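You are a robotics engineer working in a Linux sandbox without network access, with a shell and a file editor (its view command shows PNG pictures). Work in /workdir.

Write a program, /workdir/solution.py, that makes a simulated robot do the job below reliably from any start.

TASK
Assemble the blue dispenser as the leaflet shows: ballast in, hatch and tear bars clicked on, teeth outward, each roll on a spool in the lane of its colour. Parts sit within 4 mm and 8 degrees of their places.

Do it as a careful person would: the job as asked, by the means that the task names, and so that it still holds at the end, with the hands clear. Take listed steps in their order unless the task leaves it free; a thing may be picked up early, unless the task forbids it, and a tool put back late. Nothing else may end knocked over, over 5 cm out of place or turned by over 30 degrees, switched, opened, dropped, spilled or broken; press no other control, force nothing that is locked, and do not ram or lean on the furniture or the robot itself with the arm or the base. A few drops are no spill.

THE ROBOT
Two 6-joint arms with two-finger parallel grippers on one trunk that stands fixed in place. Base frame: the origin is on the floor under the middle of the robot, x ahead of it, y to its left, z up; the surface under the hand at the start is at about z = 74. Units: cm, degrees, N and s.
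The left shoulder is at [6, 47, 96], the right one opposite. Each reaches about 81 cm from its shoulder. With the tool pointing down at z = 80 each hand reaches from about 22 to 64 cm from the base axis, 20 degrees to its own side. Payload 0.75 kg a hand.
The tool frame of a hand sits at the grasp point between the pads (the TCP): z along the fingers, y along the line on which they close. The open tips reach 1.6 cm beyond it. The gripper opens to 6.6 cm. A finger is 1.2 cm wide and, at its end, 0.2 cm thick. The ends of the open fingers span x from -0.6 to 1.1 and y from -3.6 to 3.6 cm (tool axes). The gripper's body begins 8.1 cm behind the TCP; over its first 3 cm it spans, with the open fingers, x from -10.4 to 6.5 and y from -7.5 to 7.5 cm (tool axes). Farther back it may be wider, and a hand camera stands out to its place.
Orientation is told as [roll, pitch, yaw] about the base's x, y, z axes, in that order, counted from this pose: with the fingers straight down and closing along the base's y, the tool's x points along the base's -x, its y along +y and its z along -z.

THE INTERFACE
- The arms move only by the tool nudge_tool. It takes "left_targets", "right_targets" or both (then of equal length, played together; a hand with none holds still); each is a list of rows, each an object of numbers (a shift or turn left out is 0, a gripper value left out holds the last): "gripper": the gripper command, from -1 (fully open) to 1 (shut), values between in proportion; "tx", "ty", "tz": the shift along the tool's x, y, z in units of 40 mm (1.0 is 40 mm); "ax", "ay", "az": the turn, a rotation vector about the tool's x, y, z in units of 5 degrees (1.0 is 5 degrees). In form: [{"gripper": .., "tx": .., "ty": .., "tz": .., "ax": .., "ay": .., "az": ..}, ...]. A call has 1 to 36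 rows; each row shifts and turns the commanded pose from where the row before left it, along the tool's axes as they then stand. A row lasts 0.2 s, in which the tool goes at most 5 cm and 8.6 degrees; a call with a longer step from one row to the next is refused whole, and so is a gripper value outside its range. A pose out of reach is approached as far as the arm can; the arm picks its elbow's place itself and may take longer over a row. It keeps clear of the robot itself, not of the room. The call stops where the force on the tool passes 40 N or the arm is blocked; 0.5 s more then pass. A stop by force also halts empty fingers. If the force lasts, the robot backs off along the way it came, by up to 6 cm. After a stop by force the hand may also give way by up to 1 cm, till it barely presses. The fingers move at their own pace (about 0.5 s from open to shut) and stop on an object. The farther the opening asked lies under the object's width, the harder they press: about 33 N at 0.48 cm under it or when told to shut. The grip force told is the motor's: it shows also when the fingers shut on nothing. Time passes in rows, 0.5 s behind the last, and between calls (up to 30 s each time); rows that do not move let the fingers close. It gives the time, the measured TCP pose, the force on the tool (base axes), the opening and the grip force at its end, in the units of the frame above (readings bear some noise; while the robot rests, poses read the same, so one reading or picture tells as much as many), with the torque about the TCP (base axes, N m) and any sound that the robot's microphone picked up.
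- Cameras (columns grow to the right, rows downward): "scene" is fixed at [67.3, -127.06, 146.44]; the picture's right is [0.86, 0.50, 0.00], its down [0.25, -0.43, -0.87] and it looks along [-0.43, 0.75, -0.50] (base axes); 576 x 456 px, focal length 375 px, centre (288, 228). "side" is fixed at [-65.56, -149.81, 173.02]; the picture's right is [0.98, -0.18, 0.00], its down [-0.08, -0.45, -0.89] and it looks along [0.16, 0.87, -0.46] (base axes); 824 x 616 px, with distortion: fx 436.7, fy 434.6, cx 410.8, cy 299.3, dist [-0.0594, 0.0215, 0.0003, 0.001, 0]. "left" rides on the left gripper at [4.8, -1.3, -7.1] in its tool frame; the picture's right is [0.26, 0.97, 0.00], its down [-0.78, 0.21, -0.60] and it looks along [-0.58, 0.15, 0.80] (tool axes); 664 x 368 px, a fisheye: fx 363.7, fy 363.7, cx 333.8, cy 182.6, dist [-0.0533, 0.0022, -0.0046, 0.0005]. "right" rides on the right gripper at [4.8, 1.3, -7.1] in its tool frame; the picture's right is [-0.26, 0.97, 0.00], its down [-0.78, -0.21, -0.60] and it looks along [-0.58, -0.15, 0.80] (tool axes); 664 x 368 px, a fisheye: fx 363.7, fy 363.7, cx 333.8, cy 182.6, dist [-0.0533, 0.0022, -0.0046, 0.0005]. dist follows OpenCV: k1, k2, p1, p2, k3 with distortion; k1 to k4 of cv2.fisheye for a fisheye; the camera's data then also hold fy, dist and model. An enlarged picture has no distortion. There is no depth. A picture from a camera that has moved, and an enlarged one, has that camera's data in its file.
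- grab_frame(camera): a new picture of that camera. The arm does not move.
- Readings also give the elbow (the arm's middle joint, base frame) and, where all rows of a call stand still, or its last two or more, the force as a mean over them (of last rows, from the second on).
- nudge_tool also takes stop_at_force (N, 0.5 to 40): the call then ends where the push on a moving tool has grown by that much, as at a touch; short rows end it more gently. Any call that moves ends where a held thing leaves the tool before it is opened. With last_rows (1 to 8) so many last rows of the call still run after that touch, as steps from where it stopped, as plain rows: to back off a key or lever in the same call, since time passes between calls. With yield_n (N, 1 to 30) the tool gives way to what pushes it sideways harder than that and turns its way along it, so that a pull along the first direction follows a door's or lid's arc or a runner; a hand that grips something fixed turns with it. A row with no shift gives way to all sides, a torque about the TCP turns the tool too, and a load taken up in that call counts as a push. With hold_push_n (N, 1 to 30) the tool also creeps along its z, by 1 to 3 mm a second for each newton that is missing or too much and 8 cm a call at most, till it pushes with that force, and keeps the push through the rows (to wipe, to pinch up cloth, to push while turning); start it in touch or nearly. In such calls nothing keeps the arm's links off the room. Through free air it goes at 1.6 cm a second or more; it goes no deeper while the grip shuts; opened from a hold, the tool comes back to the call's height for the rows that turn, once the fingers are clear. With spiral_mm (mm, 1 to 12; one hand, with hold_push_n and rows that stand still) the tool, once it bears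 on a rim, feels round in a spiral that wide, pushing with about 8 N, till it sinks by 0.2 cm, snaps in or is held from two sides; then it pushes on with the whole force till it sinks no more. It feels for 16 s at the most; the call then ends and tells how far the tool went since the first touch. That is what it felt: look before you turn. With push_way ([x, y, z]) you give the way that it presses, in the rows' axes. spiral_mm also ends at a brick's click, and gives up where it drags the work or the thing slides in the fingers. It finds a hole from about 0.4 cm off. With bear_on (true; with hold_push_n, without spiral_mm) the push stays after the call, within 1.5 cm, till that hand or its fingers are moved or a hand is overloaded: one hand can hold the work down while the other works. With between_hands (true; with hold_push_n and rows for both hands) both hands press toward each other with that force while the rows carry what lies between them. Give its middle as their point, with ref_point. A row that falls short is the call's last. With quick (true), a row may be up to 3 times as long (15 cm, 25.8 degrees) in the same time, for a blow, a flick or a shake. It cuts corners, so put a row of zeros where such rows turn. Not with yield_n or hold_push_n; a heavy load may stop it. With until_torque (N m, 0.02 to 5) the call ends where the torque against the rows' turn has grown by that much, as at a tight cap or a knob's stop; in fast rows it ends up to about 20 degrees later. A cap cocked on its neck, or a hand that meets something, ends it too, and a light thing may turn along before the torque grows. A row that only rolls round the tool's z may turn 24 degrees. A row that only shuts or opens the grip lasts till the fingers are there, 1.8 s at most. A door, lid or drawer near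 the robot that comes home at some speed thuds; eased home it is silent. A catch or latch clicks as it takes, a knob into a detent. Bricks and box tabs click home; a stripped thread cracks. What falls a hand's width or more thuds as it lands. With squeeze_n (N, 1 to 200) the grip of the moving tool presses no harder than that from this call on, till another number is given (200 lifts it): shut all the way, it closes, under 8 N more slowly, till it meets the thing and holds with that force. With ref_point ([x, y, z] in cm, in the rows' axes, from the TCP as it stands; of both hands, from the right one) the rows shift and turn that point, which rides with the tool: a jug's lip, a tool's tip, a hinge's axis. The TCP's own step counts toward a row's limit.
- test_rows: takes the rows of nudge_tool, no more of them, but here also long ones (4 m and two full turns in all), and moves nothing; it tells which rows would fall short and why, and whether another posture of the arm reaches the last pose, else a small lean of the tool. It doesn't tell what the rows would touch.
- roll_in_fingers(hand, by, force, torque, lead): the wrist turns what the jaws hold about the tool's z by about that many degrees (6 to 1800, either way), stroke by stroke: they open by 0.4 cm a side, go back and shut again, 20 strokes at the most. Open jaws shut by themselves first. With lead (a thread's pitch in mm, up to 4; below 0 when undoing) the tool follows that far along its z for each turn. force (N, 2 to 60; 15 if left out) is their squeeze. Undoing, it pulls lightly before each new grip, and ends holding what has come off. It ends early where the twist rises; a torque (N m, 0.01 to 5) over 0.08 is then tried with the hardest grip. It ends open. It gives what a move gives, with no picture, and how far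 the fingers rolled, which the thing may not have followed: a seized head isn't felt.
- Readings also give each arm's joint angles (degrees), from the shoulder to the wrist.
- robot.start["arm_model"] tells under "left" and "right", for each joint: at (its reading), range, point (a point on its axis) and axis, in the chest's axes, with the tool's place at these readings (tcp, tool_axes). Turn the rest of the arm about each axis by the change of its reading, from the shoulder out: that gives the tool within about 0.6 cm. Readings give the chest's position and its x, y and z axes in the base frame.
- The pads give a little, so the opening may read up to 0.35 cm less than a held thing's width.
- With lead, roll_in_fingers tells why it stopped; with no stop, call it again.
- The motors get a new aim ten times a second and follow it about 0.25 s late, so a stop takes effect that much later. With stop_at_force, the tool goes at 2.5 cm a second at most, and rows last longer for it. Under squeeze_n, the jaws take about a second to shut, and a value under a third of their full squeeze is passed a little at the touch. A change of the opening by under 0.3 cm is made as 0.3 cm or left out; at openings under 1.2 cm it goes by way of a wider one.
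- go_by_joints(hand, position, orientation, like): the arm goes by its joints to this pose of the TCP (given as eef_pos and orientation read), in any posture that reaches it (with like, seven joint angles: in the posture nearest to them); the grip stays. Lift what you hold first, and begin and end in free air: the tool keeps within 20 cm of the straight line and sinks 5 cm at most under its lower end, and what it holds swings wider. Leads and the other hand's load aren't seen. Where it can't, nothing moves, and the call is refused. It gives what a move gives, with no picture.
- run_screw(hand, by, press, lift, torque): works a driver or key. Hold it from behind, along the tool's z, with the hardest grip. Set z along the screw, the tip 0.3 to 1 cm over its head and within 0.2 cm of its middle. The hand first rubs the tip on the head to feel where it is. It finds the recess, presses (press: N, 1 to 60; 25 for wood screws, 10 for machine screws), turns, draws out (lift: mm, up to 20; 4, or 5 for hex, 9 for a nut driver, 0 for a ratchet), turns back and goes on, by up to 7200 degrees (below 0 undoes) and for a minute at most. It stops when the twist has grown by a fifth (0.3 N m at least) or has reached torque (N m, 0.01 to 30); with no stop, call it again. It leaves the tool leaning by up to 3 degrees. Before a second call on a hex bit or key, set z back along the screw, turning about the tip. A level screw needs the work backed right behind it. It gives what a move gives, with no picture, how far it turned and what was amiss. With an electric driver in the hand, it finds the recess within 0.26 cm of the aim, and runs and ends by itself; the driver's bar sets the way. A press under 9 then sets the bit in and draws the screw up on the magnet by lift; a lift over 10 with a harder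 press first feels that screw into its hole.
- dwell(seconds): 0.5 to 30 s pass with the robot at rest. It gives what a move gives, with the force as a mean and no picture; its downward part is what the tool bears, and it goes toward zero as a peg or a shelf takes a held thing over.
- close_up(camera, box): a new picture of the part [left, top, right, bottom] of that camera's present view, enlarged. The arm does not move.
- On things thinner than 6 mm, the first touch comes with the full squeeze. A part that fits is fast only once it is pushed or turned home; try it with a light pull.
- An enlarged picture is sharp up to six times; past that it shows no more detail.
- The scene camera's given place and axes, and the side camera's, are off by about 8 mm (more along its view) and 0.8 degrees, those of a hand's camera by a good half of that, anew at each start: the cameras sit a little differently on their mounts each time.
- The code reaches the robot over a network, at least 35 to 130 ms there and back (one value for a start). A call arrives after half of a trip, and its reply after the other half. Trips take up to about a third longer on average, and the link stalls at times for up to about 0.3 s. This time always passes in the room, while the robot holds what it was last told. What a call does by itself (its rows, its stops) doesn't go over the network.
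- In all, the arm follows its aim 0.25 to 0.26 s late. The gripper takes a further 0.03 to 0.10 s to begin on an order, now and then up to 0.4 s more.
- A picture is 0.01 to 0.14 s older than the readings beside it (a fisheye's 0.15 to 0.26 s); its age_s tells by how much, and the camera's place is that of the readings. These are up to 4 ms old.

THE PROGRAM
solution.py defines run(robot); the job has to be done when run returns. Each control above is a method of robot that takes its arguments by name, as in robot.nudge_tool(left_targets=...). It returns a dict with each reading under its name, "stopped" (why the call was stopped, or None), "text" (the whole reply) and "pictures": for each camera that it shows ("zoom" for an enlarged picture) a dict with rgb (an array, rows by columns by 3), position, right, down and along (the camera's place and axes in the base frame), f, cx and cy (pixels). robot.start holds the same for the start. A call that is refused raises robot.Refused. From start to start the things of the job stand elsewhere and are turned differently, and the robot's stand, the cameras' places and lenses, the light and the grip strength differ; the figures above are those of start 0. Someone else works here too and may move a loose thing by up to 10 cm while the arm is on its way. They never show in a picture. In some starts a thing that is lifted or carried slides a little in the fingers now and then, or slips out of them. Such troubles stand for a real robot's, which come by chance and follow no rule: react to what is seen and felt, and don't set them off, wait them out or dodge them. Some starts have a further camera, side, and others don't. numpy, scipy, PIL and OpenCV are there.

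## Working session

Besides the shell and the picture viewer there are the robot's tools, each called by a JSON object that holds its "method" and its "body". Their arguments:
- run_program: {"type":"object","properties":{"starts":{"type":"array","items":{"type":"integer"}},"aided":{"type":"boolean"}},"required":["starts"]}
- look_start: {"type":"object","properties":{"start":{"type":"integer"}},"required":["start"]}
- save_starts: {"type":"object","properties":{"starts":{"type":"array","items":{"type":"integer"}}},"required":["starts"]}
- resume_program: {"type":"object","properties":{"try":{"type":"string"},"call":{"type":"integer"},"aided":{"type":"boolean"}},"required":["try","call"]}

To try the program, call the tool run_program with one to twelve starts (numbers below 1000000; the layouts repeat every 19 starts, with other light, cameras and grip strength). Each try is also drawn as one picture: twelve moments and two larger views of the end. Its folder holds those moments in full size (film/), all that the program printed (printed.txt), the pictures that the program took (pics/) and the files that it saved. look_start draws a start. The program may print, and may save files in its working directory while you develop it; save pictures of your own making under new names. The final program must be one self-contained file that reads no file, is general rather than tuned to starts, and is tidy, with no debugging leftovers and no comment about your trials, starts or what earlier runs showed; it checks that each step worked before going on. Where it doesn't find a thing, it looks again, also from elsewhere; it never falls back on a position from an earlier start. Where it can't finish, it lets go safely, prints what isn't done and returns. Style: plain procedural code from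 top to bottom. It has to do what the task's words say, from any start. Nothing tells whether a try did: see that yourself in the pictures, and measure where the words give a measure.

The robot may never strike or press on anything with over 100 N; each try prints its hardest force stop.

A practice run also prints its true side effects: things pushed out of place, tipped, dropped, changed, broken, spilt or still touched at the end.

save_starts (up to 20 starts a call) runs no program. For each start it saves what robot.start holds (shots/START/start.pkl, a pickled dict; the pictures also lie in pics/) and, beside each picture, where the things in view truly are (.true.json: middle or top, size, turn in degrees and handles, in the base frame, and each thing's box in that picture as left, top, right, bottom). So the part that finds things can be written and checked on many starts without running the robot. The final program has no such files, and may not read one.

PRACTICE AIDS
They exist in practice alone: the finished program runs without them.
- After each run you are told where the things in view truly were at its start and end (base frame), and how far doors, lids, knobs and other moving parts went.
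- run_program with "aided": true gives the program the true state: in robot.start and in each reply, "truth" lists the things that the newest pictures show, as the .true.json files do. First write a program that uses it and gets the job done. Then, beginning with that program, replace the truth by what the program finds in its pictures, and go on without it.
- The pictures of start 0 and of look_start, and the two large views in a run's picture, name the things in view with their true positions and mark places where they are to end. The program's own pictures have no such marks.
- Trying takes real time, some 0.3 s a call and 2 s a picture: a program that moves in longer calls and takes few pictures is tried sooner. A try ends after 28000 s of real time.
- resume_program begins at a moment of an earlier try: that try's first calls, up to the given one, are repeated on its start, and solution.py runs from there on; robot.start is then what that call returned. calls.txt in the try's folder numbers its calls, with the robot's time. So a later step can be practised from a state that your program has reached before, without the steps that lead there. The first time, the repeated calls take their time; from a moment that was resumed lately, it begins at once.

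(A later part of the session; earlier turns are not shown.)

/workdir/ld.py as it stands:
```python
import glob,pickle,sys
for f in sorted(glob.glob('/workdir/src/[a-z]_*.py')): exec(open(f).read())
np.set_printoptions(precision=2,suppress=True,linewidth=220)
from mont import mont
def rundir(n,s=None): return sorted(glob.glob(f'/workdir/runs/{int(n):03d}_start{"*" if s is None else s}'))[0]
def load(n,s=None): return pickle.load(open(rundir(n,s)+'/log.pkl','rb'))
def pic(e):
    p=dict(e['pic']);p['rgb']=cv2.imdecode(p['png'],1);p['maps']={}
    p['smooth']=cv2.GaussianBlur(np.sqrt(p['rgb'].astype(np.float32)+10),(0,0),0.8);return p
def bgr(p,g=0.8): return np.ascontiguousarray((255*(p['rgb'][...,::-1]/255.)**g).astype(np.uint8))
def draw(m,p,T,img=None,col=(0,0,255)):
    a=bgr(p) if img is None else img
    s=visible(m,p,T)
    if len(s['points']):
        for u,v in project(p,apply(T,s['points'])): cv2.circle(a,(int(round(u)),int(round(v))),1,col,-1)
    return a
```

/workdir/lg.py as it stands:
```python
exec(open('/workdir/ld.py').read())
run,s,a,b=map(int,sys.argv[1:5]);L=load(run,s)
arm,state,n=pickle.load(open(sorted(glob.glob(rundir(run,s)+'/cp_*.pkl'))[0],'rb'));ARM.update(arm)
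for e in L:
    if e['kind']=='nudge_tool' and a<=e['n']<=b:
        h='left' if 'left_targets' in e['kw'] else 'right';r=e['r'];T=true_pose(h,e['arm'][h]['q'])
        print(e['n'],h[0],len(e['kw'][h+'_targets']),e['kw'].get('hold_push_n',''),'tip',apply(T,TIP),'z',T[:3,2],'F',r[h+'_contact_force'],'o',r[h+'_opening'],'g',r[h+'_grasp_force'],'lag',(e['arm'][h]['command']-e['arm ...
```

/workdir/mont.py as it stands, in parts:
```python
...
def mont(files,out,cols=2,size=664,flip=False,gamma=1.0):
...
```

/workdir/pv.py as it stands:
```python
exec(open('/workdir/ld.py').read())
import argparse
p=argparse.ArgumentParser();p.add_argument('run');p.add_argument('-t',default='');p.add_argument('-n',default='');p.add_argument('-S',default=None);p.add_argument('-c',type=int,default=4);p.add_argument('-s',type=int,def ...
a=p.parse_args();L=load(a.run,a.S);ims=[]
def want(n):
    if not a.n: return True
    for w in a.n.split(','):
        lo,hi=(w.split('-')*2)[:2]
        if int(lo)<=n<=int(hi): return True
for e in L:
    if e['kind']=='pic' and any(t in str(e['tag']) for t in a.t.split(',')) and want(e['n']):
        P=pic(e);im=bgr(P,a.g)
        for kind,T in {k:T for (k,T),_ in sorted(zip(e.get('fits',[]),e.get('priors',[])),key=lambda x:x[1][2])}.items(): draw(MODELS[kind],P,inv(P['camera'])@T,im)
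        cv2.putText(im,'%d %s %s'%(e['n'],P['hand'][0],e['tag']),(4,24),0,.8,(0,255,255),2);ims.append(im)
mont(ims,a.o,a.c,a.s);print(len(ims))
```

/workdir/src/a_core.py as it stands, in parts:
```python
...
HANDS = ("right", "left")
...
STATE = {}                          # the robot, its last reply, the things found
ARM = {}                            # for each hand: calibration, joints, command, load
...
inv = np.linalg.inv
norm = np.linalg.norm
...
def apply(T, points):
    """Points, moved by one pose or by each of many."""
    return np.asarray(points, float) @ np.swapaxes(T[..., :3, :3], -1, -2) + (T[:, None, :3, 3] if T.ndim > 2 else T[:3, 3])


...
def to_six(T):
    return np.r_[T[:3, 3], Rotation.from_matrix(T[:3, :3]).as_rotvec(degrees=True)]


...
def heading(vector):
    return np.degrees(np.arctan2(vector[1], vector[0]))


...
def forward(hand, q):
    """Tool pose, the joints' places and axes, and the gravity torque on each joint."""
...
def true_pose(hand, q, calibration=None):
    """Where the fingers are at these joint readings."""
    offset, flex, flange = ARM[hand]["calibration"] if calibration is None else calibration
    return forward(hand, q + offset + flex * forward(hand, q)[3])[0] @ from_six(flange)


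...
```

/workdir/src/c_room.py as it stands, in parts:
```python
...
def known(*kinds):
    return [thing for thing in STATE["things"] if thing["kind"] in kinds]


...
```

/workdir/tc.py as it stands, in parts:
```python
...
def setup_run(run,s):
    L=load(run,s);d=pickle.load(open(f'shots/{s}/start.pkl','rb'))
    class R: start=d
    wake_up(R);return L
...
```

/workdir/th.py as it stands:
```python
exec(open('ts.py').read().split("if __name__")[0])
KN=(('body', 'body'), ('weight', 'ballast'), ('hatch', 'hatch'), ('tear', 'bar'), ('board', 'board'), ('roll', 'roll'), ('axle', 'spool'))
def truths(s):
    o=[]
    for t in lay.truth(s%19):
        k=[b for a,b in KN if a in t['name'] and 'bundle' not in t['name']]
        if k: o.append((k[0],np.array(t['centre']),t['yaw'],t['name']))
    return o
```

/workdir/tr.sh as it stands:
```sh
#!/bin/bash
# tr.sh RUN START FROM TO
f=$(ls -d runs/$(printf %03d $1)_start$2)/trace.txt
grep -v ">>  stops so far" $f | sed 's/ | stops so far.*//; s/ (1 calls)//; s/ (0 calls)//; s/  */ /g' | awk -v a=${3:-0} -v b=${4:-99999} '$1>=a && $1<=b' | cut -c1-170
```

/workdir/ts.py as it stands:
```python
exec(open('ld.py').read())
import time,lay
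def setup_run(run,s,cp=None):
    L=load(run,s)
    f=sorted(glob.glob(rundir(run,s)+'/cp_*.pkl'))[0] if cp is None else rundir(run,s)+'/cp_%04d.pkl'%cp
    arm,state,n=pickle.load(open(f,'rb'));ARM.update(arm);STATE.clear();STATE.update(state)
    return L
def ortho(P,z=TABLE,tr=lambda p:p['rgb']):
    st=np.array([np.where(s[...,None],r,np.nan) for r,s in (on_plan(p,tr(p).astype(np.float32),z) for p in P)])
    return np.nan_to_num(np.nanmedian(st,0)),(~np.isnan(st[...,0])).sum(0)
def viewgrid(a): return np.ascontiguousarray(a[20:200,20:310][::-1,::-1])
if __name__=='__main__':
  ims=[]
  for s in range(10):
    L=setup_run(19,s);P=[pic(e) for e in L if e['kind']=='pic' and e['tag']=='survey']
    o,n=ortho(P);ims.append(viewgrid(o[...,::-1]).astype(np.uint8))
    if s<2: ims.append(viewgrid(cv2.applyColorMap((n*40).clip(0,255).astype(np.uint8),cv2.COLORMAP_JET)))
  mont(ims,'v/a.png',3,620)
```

```bash
cd /workdir && ./tr.sh 27 23 60 190 | grep -v "settle" | cut -c1-200; echo; ./tr.sh 27 29 | grep -v "settle\|fit " | awk '/=====/{n++} n>=8' | head -50
```

```text
 66 take_stock body[51,-0] roll[41,31] roll[63,26] roll[53,-31] spool[44,18] spool[63,14] spool[34,9] board[53,16] hatch[65,-10] ballast[37,-29] bar[30,-17] bar[38,-12] b
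 66 CHECKPOINT
 66 ===== fit_ballast real 407 clock 154.4
 66 plan (2.40 (1.31 right w1.1/t26 1) place 1)
 66 take ballast (1.31 right w1.1/t26 1)
 68 fit ballast q=0.88 [ 0.01 -0.08 0.08 0.14 -0.21 -0.21]
 75 seize 1.15 (7 calls)
 76 DROP ('ballast', 0, 'lift') [ 36.87 -29.53 78.01]
 78 !! take the ballast slipped out of the fingers
 78 CHECKPOINT
 78 recover
 78 take_survey .
 110 inspect ballast .
 114 inspect ballast [ 36.39 -29.56] -> [('ballast', array([ 36.4, -29.7, 75.3, 157. , -82.1, 4.8]), np.True_)] (4 calls)
 114 take_stock body[51,-0] roll[41,31] roll[63,26] roll[53,-31] spool[44,18] spool[63,14] spool[34,9] board[53,16] hatch[65,-10] bar[30,-17] bar[38,-12] bar[37,-19] ball
 114 plan (36.62 (0.60 right w2.8/t14! 0) pass ([42.9 1.8 91.6] [0. 0. 0.] w1.1/t26))
 114 take ballast (0.60 right w2.8/t14! 0)
 117 fit ballast q=0.89 [-0.01 -0.07 -0.01 3.45 0.97 -0.38]
 124 seize 2.80 (7 calls)
 126 fit ballast q=0.84 [-0.06 0.44 0.07 0.77 2.98 0.05]
 126 fit ballast q=0.84 [-0.05 0.02 0.06 0.6 2.99 0.53]
 126 plan (35.68 (0 right w2.8/t17! None) pass ([ 36.9 -12.8 85.9] [0. 0. 0.] w1.1/t26))
 126 pass_over ballast [ 36.9 -12.8 85.9] [0. 0. 0.] w1.1/t26
 128 fit ballast q=0.87 [ 0.01 0. -0. -0.21 0.08 0.06]
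 128 fit ballast q=0.88 [ 0. 0.03 -0. 0.45 0.07 0.56]
 131 fit ballast q=0.53 [-0.17 -0.08 0.23 -0.16 -0.08 -0.16]
 131 fit ballast q=0.53 [-0.17 -0.08 0.23 -0.17 -0.09 -0.15]
 140 !! seize the fingers missed the ballast
 140 !! pass_over the fingers missed the ballast
 140 CHECKPOINT
 140 recover
 141 take_survey .
 173 take_stock body[51,-0] roll[41,31] roll[63,26] roll[53,-31] spool[44,18] spool[63,14] spool[34,9] board[53,16] hatch[65,-10] bar[30,-17] bar[38,-12] bar[37,-19] ball
 173 plan (36.03 (0 right w2.8/t17! None) pass ([35.2 -0.6 91. ] [0. 0. 0.] w1.1/t26))
 173 pass_over ballast [35.2 -0.6 91. ] [0. 0. 0.] w1.1/t26
 175 fit ballast q=0.83 [ 0.01 0. -0.04 -0.04 0.32 -0.16]
 175 fit ballast q=0.83 [ 0.01 0.03 -0.04 0.41 0.32 0.35]
 178 fit ballast q=0.54 [-0.17 -0.12 0.07 0.25 0.13 -0.11]
 178 fit ballast q=0.53 [-0.17 -0.12 0.08 0.26 0.16 -0.13]
 185 !! seize the fingers missed the ballast
 185 !! pass_over the fingers missed the ballast
 185 CHECKPOINT
 185 recover
 186 take_survey .

 501 ===== fit_roll real 1969 clock 1178.8
 501 stand_spool spool
 501 plan (0.81 (0.41 left w1.6/t0 0) place 60)
 501 take spool (0.41 left w1.6/t0 0)
 508 seize 1.46 (4 calls)
 510 plan (-7.59 (0 left w1.6/t0 None) place 87)
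 510 peek spool board [ 0. 10. 2.7] 1.30
 514 peek [-0.2 0.11 3.26] ang 0.2 (4 calls)
 519 dip 0.55: [-0.04 -0.02 0.56] ang 0.1
 520 press 3/9 [ 0.01 -0.05 0.05] ang 0.1 F [3.5, -4.3, 10.2]
 521 press 1/8 [ 0.01 -0.05 0.05] ang 0.1 F [3.2, -4.6, 8.0]
 521 let_go spool 1.40
 524 slip_on roll
 524 plan (0.81 (0.41 left w1.5/t0 24) place 0)
 524 take roll (0.41 left w1.5/t0 24)
 531 seize 1.44 (5 calls)
 533 plan (-7.59 (0 left w1.5/t1 None) place 11)
 533 peek roll spool [0. 0. 0.] 3.50
 537 peek [-0.01 0.13 5.62] ang 0.3 (4 calls)
 537 over_spool roll [33.5 19.6 76.7]
 542 wiggle [ 0.05 -0.11 2.26] ang 2.9
 542 dip 2.35: [ 0.05 -0.11 2.26] ang 2.9 (2 calls)
 544 wiggle [-0.11 -0.13 1.38] ang 3.1
 544 dip 1.56: [-0.11 -0.13 1.38] ang 3.1 (2 calls)
 545 let_go roll 1.20
 548 push_home roll spool .
 548 plan (22.26 (4.10 right w1.9/t44 21) pass ([30.2 0.9 84.9] [0. 0. 0.] w3.0/t90))
 548 take reel (4.10 right w1.9/t44 21)
 557 seize 2.14 (6 calls)
 559 plan (18.29 (0 right w1.9/t43 None) pass ([29.6 3.5 86.6] [0. 0. 0.] w3.0/t90))
 559 pass_over reel [29.6 3.5 86.6] [0. 0. 0.] w3.0/t90
 568 seize 2.98 (4 calls)
 572 plan (-4.51 (0 left w3.0/t90 None) place 6)
 572 line_up reel body [5.6 3.8 6.9] 8.20
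 572 !! line_up a pose is out of the left arm's reach
 572 CHECKPOINT
 572 recover
 573 take_survey .
 604 take_stock body[54,1] reel[30,42] reel[54,4] board[44,20] hatch[54,-5] ballast[54,-5] bar[55,-9] bar[49,-9] bar[60,-9] reel[48,4]
 604 plan (-4.53 (0 left w3.0/t90 None) place 6)
 604 line_up reel body [5.6 3.8 6.9] 8.20
 605 !! line_up a pose is out of the left arm's reach
 605 CHECKPOINT
 605 recover
 606 take_survey .
 637 take_stock body[54,1] reel[30,42] reel[54,4] board[44,20] hatch[54,-5] ballast[54,-5] bar[55,-9] bar[49,-9] bar[60,-9] reel[48,4]
 637 plan (-4.44 (0 left w3.0/t89 None) place 6)
 637 line_up reel body [5.6 3.8 6.9] 8.20
 638 !! line_up a pose is out of the left arm's reach
 638 CHECKPOINT
```

```bash
cd /workdir && python3 pv.py 27 -S 23 -n 128,131,178 -c 3 -s 450; python3 lg.py 27 23 131 140 | cut -c1-220; ./tr.sh 27 28 100 200 | grep -v "settle" | cut -c1-200
```

```text
3
132 l 4  tip [33.65 -9.78 86.61] z [ 0.66 -0.46 -0.59] F [-3.6, 8.4, 3.2] o 2.41 g 0.0 lag [ 0.1  0.5  0.3  0.2 -0.4 -0.2]
133 l 6  tip [33.71 -9.51 86.44] z [ 0.66 -0.46 -0.59] F [-6.2, 14.7, 3.9] o 2.41 g 0.1 lag [-0.1  0.5  0.1  0.1 -0.2  0.1]
134 l 6  tip [33.54 -9.65 86.65] z [ 0.67 -0.46 -0.59] F [-4.9, 15.4, 3.9] o 2.41 g 0.1 lag [ 0.1  0.6  0.2  0.2 -0.4 -0.2]
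135 l 6  tip [33.66 -9.64 86.51] z [ 0.67 -0.45 -0.59] F [-5.5, 14.9, 3.3] o 2.41 g 0.1 lag [ 0.1  0.4  0.3  0.1 -0.5 -0. ]
136 l 4  tip [ 35.32 -11.07  85.96] z [ 0.66 -0.46 -0.59] F [-5.5, 15.2, 3.7] o 2.41 g 0.2 lag [-0.1  0.7 -0.3 -0.1  0.  -0.1]
137 l 2  tip [ 35.74 -11.6   85.86] z [ 0.67 -0.45 -0.59] F [-6.0, 16.7, 3.6] o 2.41 g 0.0 lag [ 0.   0.6 -0.2 -0.5  0.3  0.8]
138 l 5  tip [ 35.69 -11.6   85.82] z [ 0.67 -0.45 -0.59] F [-5.4, 16.6, 3.1] o 0.0 g 20.6 lag [-0.   0.6 -0.1  0.5  0.4 -0.4]
139 l 5  tip [ 35.7  -11.48  85.75] z [ 0.67 -0.44 -0.6 ] F [-1.1, 4.4, 0.5] o 2.41 g 0.0 lag [-0.   0.6 -0.1  0.8  0.  -0.7]
140 l 6  tip [32.1  -8.63 87.13] z [ 0.66 -0.47 -0.58] F [5.5, -11.1, -6.3] o 2.41 g 0.1 lag [-0.2 -1.8  0.8  0.2 -0.1 -0.2]
 109 inspect ballast .
 111 inspect ballast [ 41.36 -18.97] -> [] (2 calls)
 111 inspect ballast .
 113 inspect ballast [ 41.34 -19.05] -> [] (2 calls)
 113 inspect ballast .
 117 inspect ballast [ 42. -17.5] -> [('ballast', array([ 44.8, -16.7, 74.6, 4.3, 7.1, 15.9]), np.True_)] (4 calls)
 117 take_stock body[43,-0] roll[30,26] roll[56,32] roll[52,-40] spool[39,15] spool[49,15] spool[29,14] board[39,15] hatch[49,-20] bar[43,-24] bar[60,-8] bar[61,-17] ball
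 117 plan (1.14 (0.42 right w1.1/t0 0) place 1)
 117 take ballast (0.42 right w1.1/t0 0)
 119 fit ballast q=0.21 [ 0.03 -0.02 -0.03 -2.67 -1.13 0.31]
 119 fit ballast q=0.24 [-0.07 -0.01 -0.13 -1.6 -1.27 0.01]
 119 !! take the ballast is not where it was
 119 CHECKPOINT
 119 recover
 119 take_survey .
 151 inspect ballast .
 155 inspect ballast [ 41.37 -19.14] -> [('ballast', array([ 41.4, -19.1, 75.2, 163.3, 75.3, -1.1]), np.True_)] (4 calls)
 155 take_stock body[43,-0] roll[30,26] roll[56,32] roll[52,-40] spool[39,15] spool[49,15] spool[29,14] board[39,15] hatch[49,-20] bar[43,-24] bar[60,-8] bar[61,-17] ball
 155 plan (37.84 (1.86 right w2.8/t9! 0) pass ([50.1 3.2 93. ] [0. 0. 0.] w1.1/t26))
 155 take ballast (1.86 right w2.8/t9! 0)
 157 fit ballast q=0.99 [-0.08 0.01 -0.13 0.53 -0.36 0.07]
 161 seize 2.75 (4 calls)
 163 fit ballast q=0.92 [-0.18 -0.05 -0.07 2.14 -0.24 6.72]
 163 fit ballast q=0.92 [-0.18 0.01 -0.06 -0.04 -0.23 0.34]
 163 plan (52.80 (0 right w2.8/t9! None) pass ([44.4 -4.8 93.3] [0. 0. 0.] w1.1/t36))
 163 pass_over ballast [44.4 -4.8 93.3] [0. 0. 0.] w1.1/t36
 165 fit ballast q=0.94 [ 0.01 0. -0.02 -0.06 0.21 0.06]
 165 fit ballast q=0.94 [ 0. 0.02 -0.02 -0.2 0.24 0.4 ]
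 167 fit ballast q=0.56 [ 0.22 0.06 -0.04 0. -0.48 0.27]
 167 fit ballast q=0.55 [ 0.22 0.06 -0.04 -0.21 -0.63 0.22]
 173 !! seize the fingers missed the ballast
 173 !! pass_over the fingers missed the ballast
 173 CHECKPOINT
 173 recover
 174 take_survey .
```

View /workdir/v/a.png

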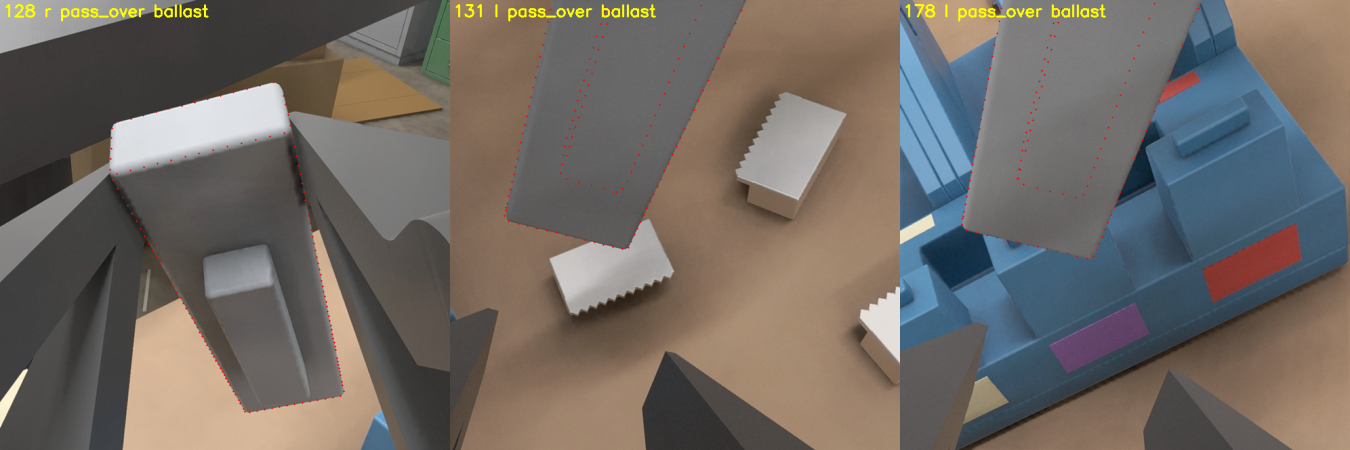

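```bash
cd /workdir && for s in 21 22 23 25 26 27 28 29 31 32 33; do echo == $s; grep "DROP\|inspect.*->\|!! take\|!! seize\|!! push_home\|!! peek\|!! stand" runs/027_start$s/trace.txt | grep -v "> \[\] (2" | sed 's/array//; s/np.//g; s/  */ /g' | cut -c1-150 | head -24; done; cat ld.py
```

```text
== 21
 89 !! take the hatch is not where it was
 125 inspect hatch [ 34.38 -30.42] -> [('hatch', ([ 34.3, -30.4, 74. , 0. , 0. , 97.9]), False_)] (4 calls)
 166 DROP ('bar', 2, 'lift') [ 47.24 -44.5 78.01]
 168 !! take the bar slipped out of the fingers
 212 inspect bar [ 55.5 -53.5] -> [] (4 calls)
 220 inspect bar [ 64.5 -64.5] -> [('bar', ([ 59.7, -60. , 74.5, 67.4, 62.3, 72.3]), True_)] (4 calls)
 275 !! take the bar is not where it was
 311 inspect bar [ 47.09 -44.53] -> [('bar', ([ 47.3, -44.5, 74. , 0. , 0. , 169. ]), False_)] (4 calls)
 442 !! push_home the roll does not slide down its spool
 587 DROP ('reel', 7, 'lift') [64.69 13.82 79.88]
 589 !! take the reel slipped out of the fingers
 625 inspect roll [64.64 13.49] -> [('roll', ([ 64.2, 13.8, 76.6, -0.2, 0.2, -40. ]), True_)] (5 calls)
 629 inspect spool [64.21 13.71] -> [('spool', ([64.3, 13.7, 76.7, 0. , 0. , 70.1]), False_)] (4 calls)
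== 22
 103 DROP ('hatch', 1, 'lift') [ 60.8 -49.98 77.86]
 105 !! take the hatch slipped out of the fingers
 141 inspect hatch [ 60.9 -50.15] -> [('hatch', ([ 60.7, -49.8, 74.2, 7.7, -2.2, -15.8]), True_)] (4 calls)
 342 !! push_home the roll does not slide down its spool
 522 !! push_home the roll does not slide down its spool
 669 DROP ('reel', 7, 'lift') [56.96 10.26 80.25]
 671 !! take the reel slipped out of the fingers
 707 inspect roll [56.84 11.07] -> [('roll', ([ 56.9, 10.5, 76.7, 0.3, 0.3, -50. ]), True_)] (5 calls)
 711 inspect spool [56.87 10.15] -> [('spool', ([ 57. , 10.5, 77.4, 4.8, -1.8, -10. ]), True_)] (4 calls)
== 23
 76 DROP ('ballast', 0, 'lift') [ 36.87 -29.53 78.01]
 78 !! take the ballast slipped out of the fingers
 114 inspect ballast [ 36.39 -29.56] -> [('ballast', ([ 36.4, -29.7, 75.3, 157. , -82.1, 4.8]), True_)] (4 calls)
 140 !! seize the fingers missed the ballast
 185 !! seize the fingers missed the ballast
 228 !! seize the fingers missed the ballast
 272 !! seize the fingers missed the ballast
 315 !! seize the fingers missed the ballast
== 25
 200 DROP ('bar', 4, 'carry') [ 56.24 -38.57 83.1 ]
 238 inspect bar [ 56.37 -37.93] -> [('bar', ([ 56.3, -38.4, 74.9, -23.7, -0.1, -0.1]), True_)] (4 calls)
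 240 !! take the bar is not where it was
 276 inspect bar [ 56.18 -32.92] -> [('bar', ([ 56.1, -32.9, 74. , 0. , 0. , 178.2]), False_)] (4 calls)
 506 DROP ('reel', 7, 'carry') [31.11 3.95 84.15]
 544 inspect roll [31.16 3.98] -> [] (5 calls)
 551 inspect roll [53. -3.] -> [] (5 calls)
 555 inspect spool [53. -3.] -> [('spool', ([ 56.2, -9. , 81.8, -83. , 6.2, -14.5]), True_)] (4 calls)
 560 inspect roll [46. 25.] -> [] (5 calls)
 570 inspect roll [ 69.5 -10.5] -> [('roll', ([ 73.1, -8.5, 80. , -65. , 56.4, -64.1]), True_)] (6 calls)
 606 inspect roll [73.08 -8.47] -> [('roll', ([ 72.4, -5.3, 80.2, -64. , 55.6, -64.3]), True_)] (4 calls)
 610 inspect spool [73.08 -8.47] -> [('spool', ([ 74. , -2.4, 78.6, -86.9, -11.3, 11.5]), True_)] (4 calls)
 647 inspect roll [73.95 -2.4 ] -> [] (5 calls)
 653 inspect spool [73.95 -2.4 ] -> [] (6 calls)
 658 inspect roll [74.5 -2.5] -> [('roll', ([ 75.2, -2.1, 80.1, -83.6, -14.5, 16. ]), True_)] (5 calls)
 662 inspect spool [74.5 -2.5] -> [('spool', ([ 75.2, -1.9, 77.5, 17.5, -114.1, -122.1]), True_)] (4 calls)
 699 inspect roll [75.17 -1.92] -> [] (5 calls)
 705 inspect spool [75.17 -1.92] -> [] (6 calls)
 711 inspect roll [75.5 -1.5] -> [] (6 calls)
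 717 inspect spool [75.5 -1.5] -> [] (6 calls)
 720 inspect roll [53. -3.5] -> [] (3 calls)
 724 inspect spool [53. -3.5] -> [('spool', ([ 56.8, -8.8, 81.2, -87.1, -4.9, 5.4]), True_)] (4 calls)
 729 inspect roll [69.5 27.5] -> [] (3 calls)
 730 !! take_stock no camera gets a view of a place on the table
== 26
 197 DROP ('bar', 3, 'lift') [47.92 -8.92 77.52]
 199 !! take the bar slipped out of the fingers
 235 inspect bar [47.57 -8.5 ] -> [('bar', ([ 43.4, -2.2, 74.5, 52. , -43.6, -83.4]), True_)] (4 calls)
 303 inspect bar [47.65 -8.43] -> [('bar', ([ 48.3, -9.1, 74.9, 22.9, -72.2, -122.9]), True_)] (4 calls)
 305 !! take the bar is not where it was
 341 inspect bar [47.63 -8.45] -> [('bar', ([ 48.1, -8.9, 74. , -0. , -0. , -140.7]), False_)] (4 calls)
 674 DROP ('reel', 7, 'carry') [ 40.51 25.69 110.3 ]
 710 inspect spool [45.18 30.87] -> [] (3 calls)
 718 inspect roll [43. 31.] -> [('roll', ([ 43.1, 29.2, 76.1, -0.6, -9.6, -151.3]), True_)] (4 calls)
 722 inspect spool [43. 31.] -> [('spool', ([ 45.2, 31. , 79. , -2.4, 11.9, 149.5]), True_)] (4 calls)
== 27
 99 DROP ('hatch', 1, 'carry') [ 37.84 -25.68 88.07]
 137 inspect hatch [ 44.36 -30.23] -> [('hatch', ([ 44.6, -30.3, 74. , -0. , -0. , -144.6]), False_)] (4 calls)
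== 28
 75 DROP ('ballast', 0, 'carry') [ 41.34 -19.07 88.66]
 117 inspect ballast [ 42. -17.5] -> [('ballast', ([ 44.8, -16.7, 74.6, 4.3, 7.1, 15.9]), True_)] (4 calls)
 119 !! take the ballast is not where it was
 155 inspect ballast [ 41.37 -19.14] -> [('ballast', ([ 41.4, -19.1, 75.2, 163.3, 75.3, -1.1]), True_)] (4 calls)
 173 !! seize the fingers missed the ballast
 217 !! seize the fingers missed the ballast
 260 !! seize the fingers missed the ballast
 303 !! seize the fingers missed the ballast
== 29
 212 DROP ('bar', 4, 'lift') [ 46.38 -16.4 78.05]
 214 !! take the bar slipped out of the fingers
 250 inspect bar [ 46.54 -16.23] -> [('bar', ([ 46.5, -16.5, 74. , 0. , 0. , 89.3]), False_)] (4 calls)
 314 DROP ('reel', 5, 'lift') [33.8 20.26 80.38]
 316 !! take the reel slipped out of the fingers
 352 inspect roll [33.87 20.37] -> [('roll', ([ 33.8, 20.1, 76.7, -2.6, -5.6, 160.1]), True_)] (5 calls)
 356 inspect spool [33.08 21.09] -> [('spool', ([ 33.8, 20. , 77.3, 1.2, -7.1, 160. ]), True_)] (4 calls)
== 31
 234 !! peek the spool is not where it was
 234 !! peek the spool is not where it was
 272 inspect spool [37.55 2.78] -> [('spool', ([ 37.6, 3.1, 76.7, 0. , 0. , -10. ]), False_)] (5 calls)
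 276 inspect spool [ 34.32 -31.26] -> [('spool', ([ 34.7, -31.1, 76.2, 0. , 0. , -80. ]), False_)] (4 calls)
 279 !! peek the spool is not where it was
 279 !! peek the spool is not where it was
 281 !! take_survey the roll slipped out of the fingers
 318 inspect spool [37.75 3.52] -> [('spool', ([ 37.7, 3. , 76.7, -0. , -0. , -130. ]), False_)] (5 calls)
 321 inspect roll [ 34.71 -31.12] -> [] (3 calls)
 325 inspect spool [ 34.71 -31.12] -> [('spool', ([ 37.7, 3. , 76.7, -0. , -0. , -130. ]), False_)] (4 calls)
 329 inspect roll [ 35.5 -31. ] -> [('roll', ([ 38.5, -26.8, 77.5, 12.8, -23.2, 98.8]), True_)] (4 calls)
 333 inspect spool [ 35.5 -31. ] -> [('spool', ([ 37.9, -26.7, 77.8, 24. , 2.7, 19.8]), True_)] (4 calls)
 335 !! take the spool is not where it was
 335 !! stand_spool the spool is not where it was
 373 inspect spool [ 35.5 -15. ] -> [] (4 calls)
 377 inspect spool [ 62. -24.] -> [] (4 calls)
 382 inspect spool [34.5 8.5] -> [] (3 calls)
 385 inspect spool [ 73.5 -61.5] -> [] (3 calls)
 584 inspect spool [56.96 7.45] -> [] (3 calls)
 589 inspect spool [53. -3.] -> [('spool', ([ 53.3, -11.1, 80. , 87.4, -17.2, -17.6]), True_)] (5 calls)
 589 !! stand_spool no grasp brings the spool to its place
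 621 !! stand_spool no grasp brings the spool to its place
 653 !! stand_spool no grasp brings the spool to its place
== 32
 211 DROP ('bar', 4, 'carry') [ 61.29 -27.23 82.97]
 247 inspect bar [ 61.22 -27.09] -> [('bar', ([ 39.8, -9.3, 81.1, 0. , 0. , -11.6]), False)] (2 calls)
 251 inspect bar [ 61.09 -27.14] -> [('bar', ([ 60.9, -27.9, 74.8, 27.6, 73.7, 124.3]), True_)] (4 calls)
 254 !! take the bar is not where it was
 290 inspect bar [ 61.28 -27. ] -> [('bar', ([ 61.1, -27.3, 74. , 0. , 0. , -39.3]), False_)] (4 calls)
 408 !! take the roll is not where it was
 444 inspect roll [69.27 23.9 ] -> [('roll', ([ 69.2, 23.9, 75.5, 0. , 0. , 160. ]), False_)] (5 calls)
 483 DROP ('reel', 6, 'lift') [60.31 14.85 80.14]
 485 !! take the reel slipped out of the fingers
 521 inspect roll [60.33 14.44] -> [('roll', ([60.3, 14.9, 76.8, 0.2, 0.1, 90. ]), True_)] (5 calls)
 525 inspect spool [60.42 14.82] -> [('spool', ([60.3, 15. , 77.3, -3.5, 4.4, 89.9]), True_)] (4 calls)
 795 !! peek a pose is out of the left arm's reach
 795 !! peek a pose is out of the left arm's reach
 830 !! peek a pose is out of the left arm's reach
 830 !! peek a pose is out of the left arm's reach
 865 !! peek a pose is out of the left arm's reach
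 865 !! peek a pose is out of the left arm's reach
== 33
 517 DROP ('reel', 7, 'late') [57.89 3.27 97.51]
 554 inspect roll [58.05 3.2 ] -> [] (3 calls)
 561 inspect roll [63. -2.] -> [] (5 calls)
 566 inspect spool [63. -2.] -> [] (5 calls)
 569 inspect roll [50.5 -8. ] -> [] (3 calls)
 574 inspect roll [40. 1.] -> [] (3 calls)
 578 inspect spool [40. 1.] -> [] (4 calls)
 581 inspect roll [ 52. -40.] -> [] (3 calls)
 586 inspect roll [72. 47.5] -> [] (3 calls)
 591 inspect roll [ 35. -43.] -> [] (3 calls)
 630 inspect roll [58.05 3.2 ] -> [] (5 calls)
 635 inspect spool [58.05 3.2 ] -> [] (5 calls)
 641 inspect roll [61. -2.5] -> [] (6 calls)
 647 inspect spool [61. -2.5] -> [] (6 calls)
 650 inspect roll [52. -7.] -> [] (3 calls)
 657 inspect roll [39. 5.] -> [('roll', ([ 45. , 8.9, 84.2, -21.3, 113.2, -117.1]), True_)] (5 calls)
 661 inspect spool [39. 5.] -> [] (4 calls)
 665 inspect spool [72. 47.5] -> [] (4 calls)
 668 inspect spool [ 34. -39.] -> [] (3 calls)
 672 inspect spool [ 35.5 -53.5] -> [] (4 calls)
 709 inspect roll [44.99 8.92] -> [('roll', ([52.1, 12.3, 81.2, 87.4, 16.7, 17.1]), True_)] (5 calls)
 715 inspect spool [39. 3.5] -> [] (4 calls)
 718 inspect spool [54. -6.5] -> [] (3 calls)
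 723 inspect spool [24.5 24. ] -> [] (5 calls)
import glob,pickle,sys
for f in sorted(glob.glob('/workdir/src/[a-z]_*.py')): exec(open(f).read())
np.set_printoptions(precision=2,suppress=True,linewidth=220)
from mont import mont
def rundir(n,s=None): return sorted(glob.glob(f'/workdir/runs/{int(n):03d}_start{"*" if s is None else s}'))[0]
def load(n,s=None): return pickle.load(open(rundir(n,s)+'/log.pkl','rb'))
def pic(e):
    p=dict(e['pic']);p['rgb']=cv2.imdecode(p['png'],1);p['maps']={}
    p['smooth']=cv2.GaussianBlur(np.sqrt(p['rgb'].astype(np.float32)+10),(0,0),0.8);return p
def bgr(p,g=0.8): return np.ascontiguousarray((255*(p['rgb'][...,::-1]/255.)**g).astype(np.uint8))
def draw(m,p,T,img=None,col=(0,0,255)):
    a=bgr(p) if img is None else img
    s=visible(m,p,T)
    if len(s['points']):
        for u,v in project(p,apply(T,s['points'])): cv2.circle(a,(int(round(u)),int(round(v))),1,col,-1)
    return a
```

```bash
cd /workdir && cat > t9.py <<'E'
exec(open('th.py').read())
ims=[]
for s,a,b in ((21,200,203),(25,234,239),(26,231,236),(32,245,248),(28,109,112),(22,137,139)):
    L=load('27',s)
    for e in L:
        if e['kind']=='pic' and a<=e['n']<=b and e['tag'].startswith('inspect'):
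            p=pic(e);im=bgr(p);cv2.putText(im,'%d %d'%(s,e['n']),(5,30),0,1,(0,255,255),2);ims.append(im);print(s,e['n'],p['rgb'].shape,p['f'],p['camera'][:3,3],[ (t['name'][:12],t.get('centre'),t.get('size')) for t in e['truth'] if 'tear' in t['name']][:2])
mont(ims,'v/a.png',4,400)
E
python3 t9.py
```

```text
21 202 (664, 664, 3) 641.2 [ 48.08 -44.62  99.42] [('steel tear b', [50.2, -18.9, 74.5], [3.4, 2.0, 1.1]), ('steel tear b', [52.0, -31.3, 74.5], [3.4, 2.0, 1.1])]
25 236 (664, 664, 3) 635.9 [ 56.1  -38.33  99.16] [('steel tear b', [45.4, -12.9, 81.8], [3.4, 2.0, 1.1]), ('steel tear b', [50.1, -23.0, 81.8], [3.4, 2.0, 1.1])]
25 238 (664, 664, 3) 652.4 [ 47.   -29.11  95.31] [('steel tear b', [45.4, -12.9, 81.8], [3.4, 2.0, 1.1]), ('steel tear b', [50.1, -23.0, 81.8], [3.4, 2.0, 1.1])]
26 233 (664, 664, 3) 636.2 [47.75 -7.01 98.84] [('steel tear b', [53.9, -10.8, 74.5], [3.4, 2.0, 1.1]), ('steel tear b', [47.8, -8.7, 74.5], [3.4, 2.0, 1.1])]
26 235 (664, 664, 3) 635.4 [29.9   1.47 94.62] [('steel tear b', [53.9, -10.8, 74.5], [3.4, 2.0, 1.1]), ('steel tear b', [47.8, -8.7, 74.5], [3.4, 2.0, 1.1])]
32 247 (664, 664, 3) 645.9 [ 62.03 -27.41  99.1 ] [('steel tear b', [40.1, -9.2, 81.8], [3.4, 2.0, 1.1]), ('steel tear b', [61.4, -27.1, 74.5], [3.4, 2.0, 1.1])]
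28 111 (664, 664, 3) 640.3 [ 42.15 -16.59  99.29] [('steel tear b', [60.6, -16.8, 74.5], [3.4, 2.0, 1.1]), ('steel tear b', [59.7, -7.8, 74.5], [3.4, 2.0, 1.1])]
22 139 (664, 664, 3) 645.9 [ 61.55 -50.16  99.48] [('steel tear b', [40.0, -34.3, 74.5], [3.4, 2.0, 1.1]), ('steel tear b', [62.9, -24.5, 74.5], [3.4, 2.0, 1.1])]
```

View /workdir/v/a.png

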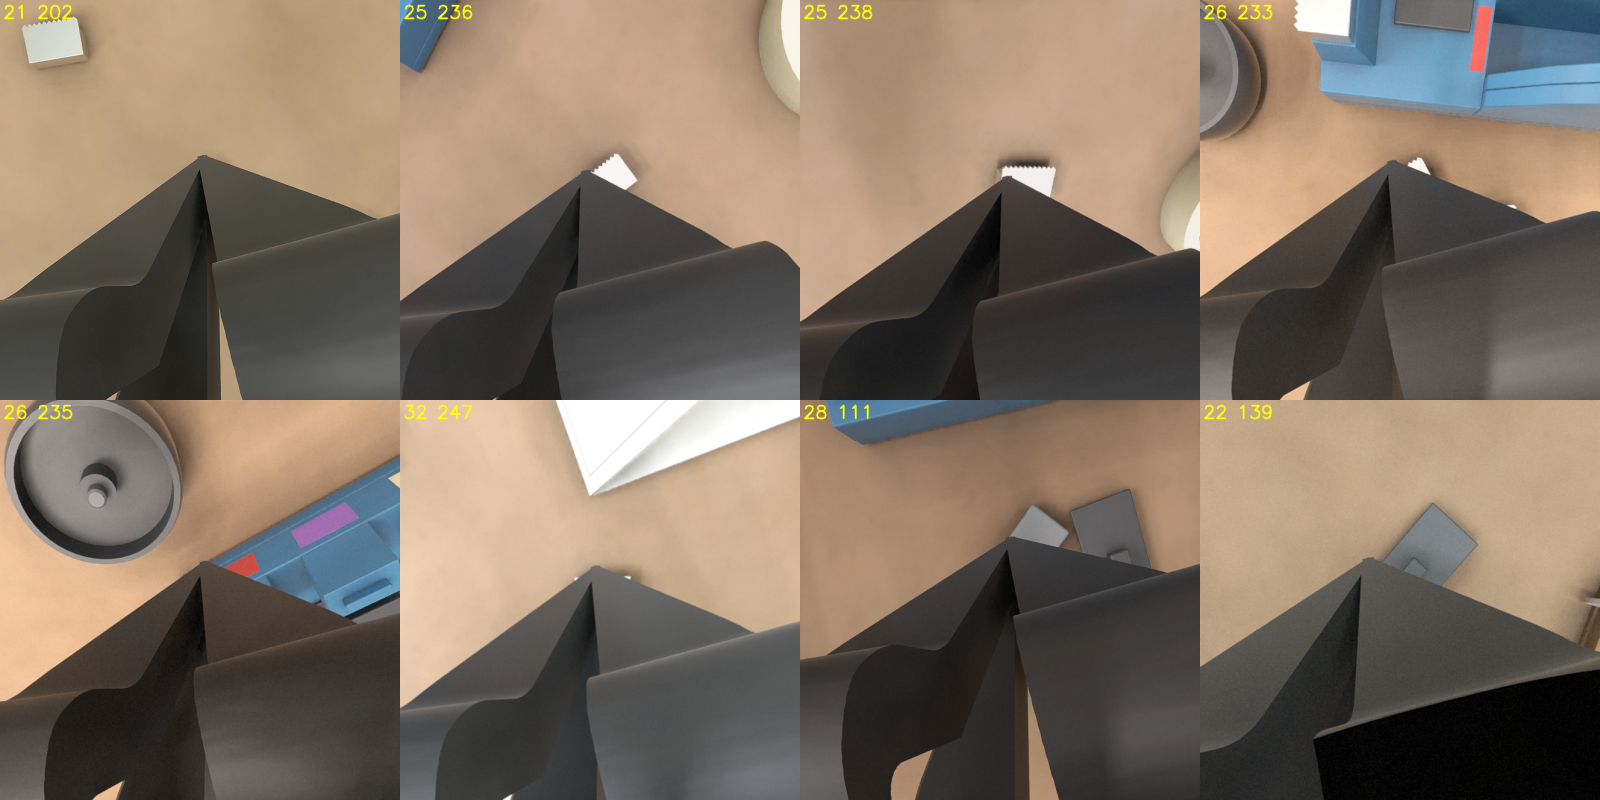

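```bash
cd /workdir && ./tr.sh 27 31 215 282 | grep -v "settle\|inspect" | cut -c1-200; python3 lg.py 27 31 277 281 | cut -c1-200; python3 pv.py 27 -S 31 -n 234,279,335 -c 3 -s 450
```

```text
 215 fit bar q=0.95 [-0. 0.01 0. -0.06 -0.06 0.2 ]
 215 fit body q=0.86 [-0.01 0.02 0.02 0.18 0.34 0.01]
 215 see_seat [0.07 0.06 0.97] ang 0.3
 216 dip -0.05: [-0.02 0.02 0.18] ang 0.3
 217 press 4/6 [-0.02 0.02 0.16] ang 0.3 F [1.6, 2.1, 8.8]
 217 before 
 218 >> heard: snap
 218 bear_down 20 [-0. -0.01 -0.02] ang 1.1 F [0.9, 3.3, 22.4] 
 219 bear_down 6 [ 0.01 -0.01 -0.01] ang 0.7 F [-6.1, -4.0, 9.3] 
 219 let_go bar 1.00
 221 confirm right bar body [ 5.6 -9.5 7. ] 0.40
 222 fit body q=0.85 [ 0.04 -0.14 0.09 0.03 0.13 -0.15]
 222 see_seat [-0.09 -0.04 -0.04] ang 0.6
 222 fit bar q=0.89 [-0.07 0.02 0.19 -0.51 -0.87 -0.51]
 222 fit bar q=0.89 [-0.04 -0.06 0.22 -0.85 -0.68 -0.33]
 222 CHECKPOINT
 222 ===== fit_roll real 889 clock 447.2
 222 slip_on roll
 222 plan (0.82 (0.41 right w1.5/t0 10) place 15)
 222 take roll (0.41 right w1.5/t0 10)
 224 fit roll q=0.98 [ 0.38 0.34 -0.07 -0.81 0.09 -1. ]
 230 seize 1.36 (6 calls)
 232 fit pinched roll q=0.95 [ 0.02 0.07 -0.04 0.18 -0.22 2.49]
 232 plan (-7.59 (0 right w1.5/t0 None) place 13)
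 232 peek roll spool [0. 0. 0.] 3.50
 234 fit spool q=0.25 [-0.03 -0.02 0.03 0.07 0.04 0. ]
 234 fit spool q=0.25 [-0.03 -0.02 0.03 0.07 0.01 -0.21]
 234 !! peek the spool is not where it was
 234 !! peek the spool is not where it was
 234 !! slip_on the spool is not where it was
 234 CHECKPOINT
 234 recover
 235 take_survey .
 276 take_stock body[49,-15] roll[45,19] roll[66,22] roll[28,-47] spool[57,7] board[47,5] hatch[44,-14] ballast[44,-14] bar[39,-19] bar[40,-13] bar[41,-7] spool[38,3] spo
 276 slip_on roll
 276 plan (-7.59 (0 right w1.5/t0 None) place 15)
 276 peek roll spool [0. 0. 0.] 3.50
 279 fit spool q=0.15 [-0.04 0. -0.02 0. -0.08 0. ]
 279 fit spool q=0.19 [ 0.94 -1.01 -0.01 0.01 -0.1 0. ]
 279 !! peek the spool is not where it was
 279 !! peek the spool is not where it was
 279 !! slip_on the spool is not where it was
 279 CHECKPOINT
 279 recover
 280 take_survey .
 281 >> stopped in row 20 (right hand): the held thing left the tool; the commanded pose is now the measured one heard: thud | stopped in row 20 (right hand): the held th
 281 !! take_survey the roll slipped out of the fingers
 281 !! recover the roll slipped out of the fingers
 281 CHECKPOINT
 281 recover
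 281 take_survey .
 282 >> heard: thud
277 l 25  tip [28.82 41.9  96.83] z [ 0.03 -0.03 -1.  ] F [8.8, -3.1, 0.1] o 6.6 g 0.0 lag [-0.7 -0.6  0.3  1.5  0.4 -1.1]
278 r 30  tip [34.53 -2.93 81.41] z [-0.01 -0.03 -1.  ] F [2.7, 2.9, 3.2] o 1.33 g 33.0 lag [ 0.6 -0.9  1.3  0.  -0.8  0.2]
281 r 32  tip [ 37.94 -26.94  96.91] z [-0.    0.01 -1.  ] F [-2.0, -0.9, -1.7] o 0.0 g 23.0 lag [-19.5 -28.6  29.9  -0.6  -3.1  44.4]
3
```

View /workdir/v/a.png

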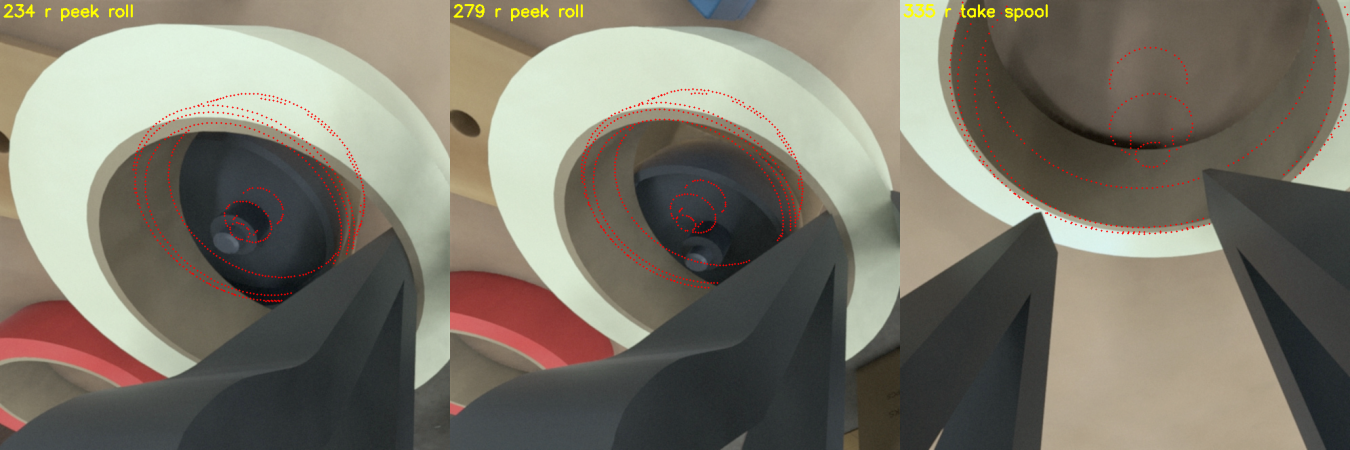

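```bash
cd /workdir && cat > t9.py <<'E'
exec(open('th.py').read())
for s in (31,21,22,26,29,32,33):
    L=setup_run('27',s)
    if s==31:
        for h in HANDS: print(h,ARM[h]['calibration'][0],ARM[h]['calibration'][1],to_six(ARM[h]['mount']))
        B=known('body')[0]['T'];print(B[:3,3],heading(B[:3,0]))
        for hand,q,T in STATE['sightings']: print(hand,q.round(0),to_six(inv(true_pose(hand,q))@B@inv(ARM[hand]['mount']@T)))
    out=[]
    for h in HANDS:
        E=[e for e in L if e['kind']=='pic' and e['pic']['hand']==h]
        D=np.array([apply(inv(forward(h,e['pic']['q'])[0]),e['pic']['position']) for e in E]);D-=np.median(D,0)
        out+=[(e['n'],e['tag'],norm(d).round(2)) for e,d in zip(E,D) if norm(d)>0.06]
    print(s,len(out),out[:12])
E
python3 t9.py | sed 's/np.float64//g'
```

```text
right [-1.64 -0.24  0.15  4.31  1.06 -1.  ] [0.   0.01 0.01 0.32 0.27 0.  ] [  4.5    0.88  -6.5  -25.88 -33.27 101.24]
left [ 1.08 -0.2   0.19 -2.11  2.14  1.05] [ 0.   -0.01  0.01  0.19  0.37  0.  ] [  4.98  -1.05  -7.37 -31.45 -23.79  73.17]
[ 49.61 -14.7   74.13] -100.23531468163432
right [ 43.  32.  55.  -2.  80. 112.] [ 0.08 -0.02  0.01 -0.1  -0.   -0.07]
right [37. 31. 57.  3. 99.  4.] [ 0.01  0.03 -0.04  0.08  0.02 -0.05]
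right [41. 33. 70. -3. 78. 19.] [ 0.01 -0.06  0.01  0.1  -0.1   0.03]
right [33. 14. 85. 13. 72. 30.] [-0.01  0.03 -0.05 -0.07  0.13  0.03]
right [46. 39. 53. -5. 85. 82.] [ 0.05 -0.04  0.06  0.07 -0.29 -0.04]
right [ 50.  15.  89.  -9.  54. 103.] [-0.05 -0.07 -0.   -0.01  0.02  0.04]
right [ 41.  32.  72.  -2.  63. 108.] [-0.01  0.08  0.02 -0.05  0.05 -0.03]
right [ 41.   6. 101.   3.  38. 115.] [-0.03  0.03  0.02  0.04  0.21  0.1 ]
left [ -65.   48.   56.   36.   33. -164.] [ 0.01 -0.01  0.    0.01  0.07 -0.01]
left [-47.  53.  49. -37.  37. -94.] [ 0.01 -0.    0.01 -0.08  0.15  0.04]
left [-48.  45.  47. -23.  68. -20.] [-0.    0.04 -0.01  0.09  0.02 -0.08]
left [-61.  58.  28.  21.  77.  34.] [ 0.03 -0.   -0.01 -0.12 -0.09 -0.05]
left [-58.  30.  84.  35.  33.  37.] [-0.    0.01 -0.    0.08 -0.07  0.08]
left [-41.  42.  59. -16.  47. 115.] [-0.01 -0.05  0.03 -0.05 -0.11  0.01]
left [-69.  50.  53.  52.  40. 166.] [-0.   -0.01 -0.01  0.03  0.02  0.01]
31 1 [(472, 'take roll', (0.12))]
21 5 [(253, 'line_up bar', (0.07)), (535, 'confirm ', (0.08)), (669, 'confirm ', (0.07)), (398, 'peek reel', (0.07)), (444, 'take_survey ', (0.11))]
22 1 [(724, 'take spool', (0.06))]
26 5 [(12, 'learn_arms body', (0.06)), (171, 'line_up bar', (0.08)), (229, 'take_survey ', (0.07)), (692, 'take_survey ', (0.07)), (743, 'stand_spool spool', (0.08))]
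29 3 [(192, 'line_up bar', (0.06)), (259, 'take bar', (0.06)), (660, 'take_survey ', (0.06))]
32 4 [(408, 'take roll', (0.07)), (414, 'take_survey ', (0.09)), (446, 'take roll', (0.08)), (569, 'over_spool roll', (0.07))]
33 4 [(185, 'confirm ', (0.16)), (143, 'line_up hatch', (0.07)), (691, 'take_survey ', (0.06)), (783, 'take_survey ', (0.06))]
```

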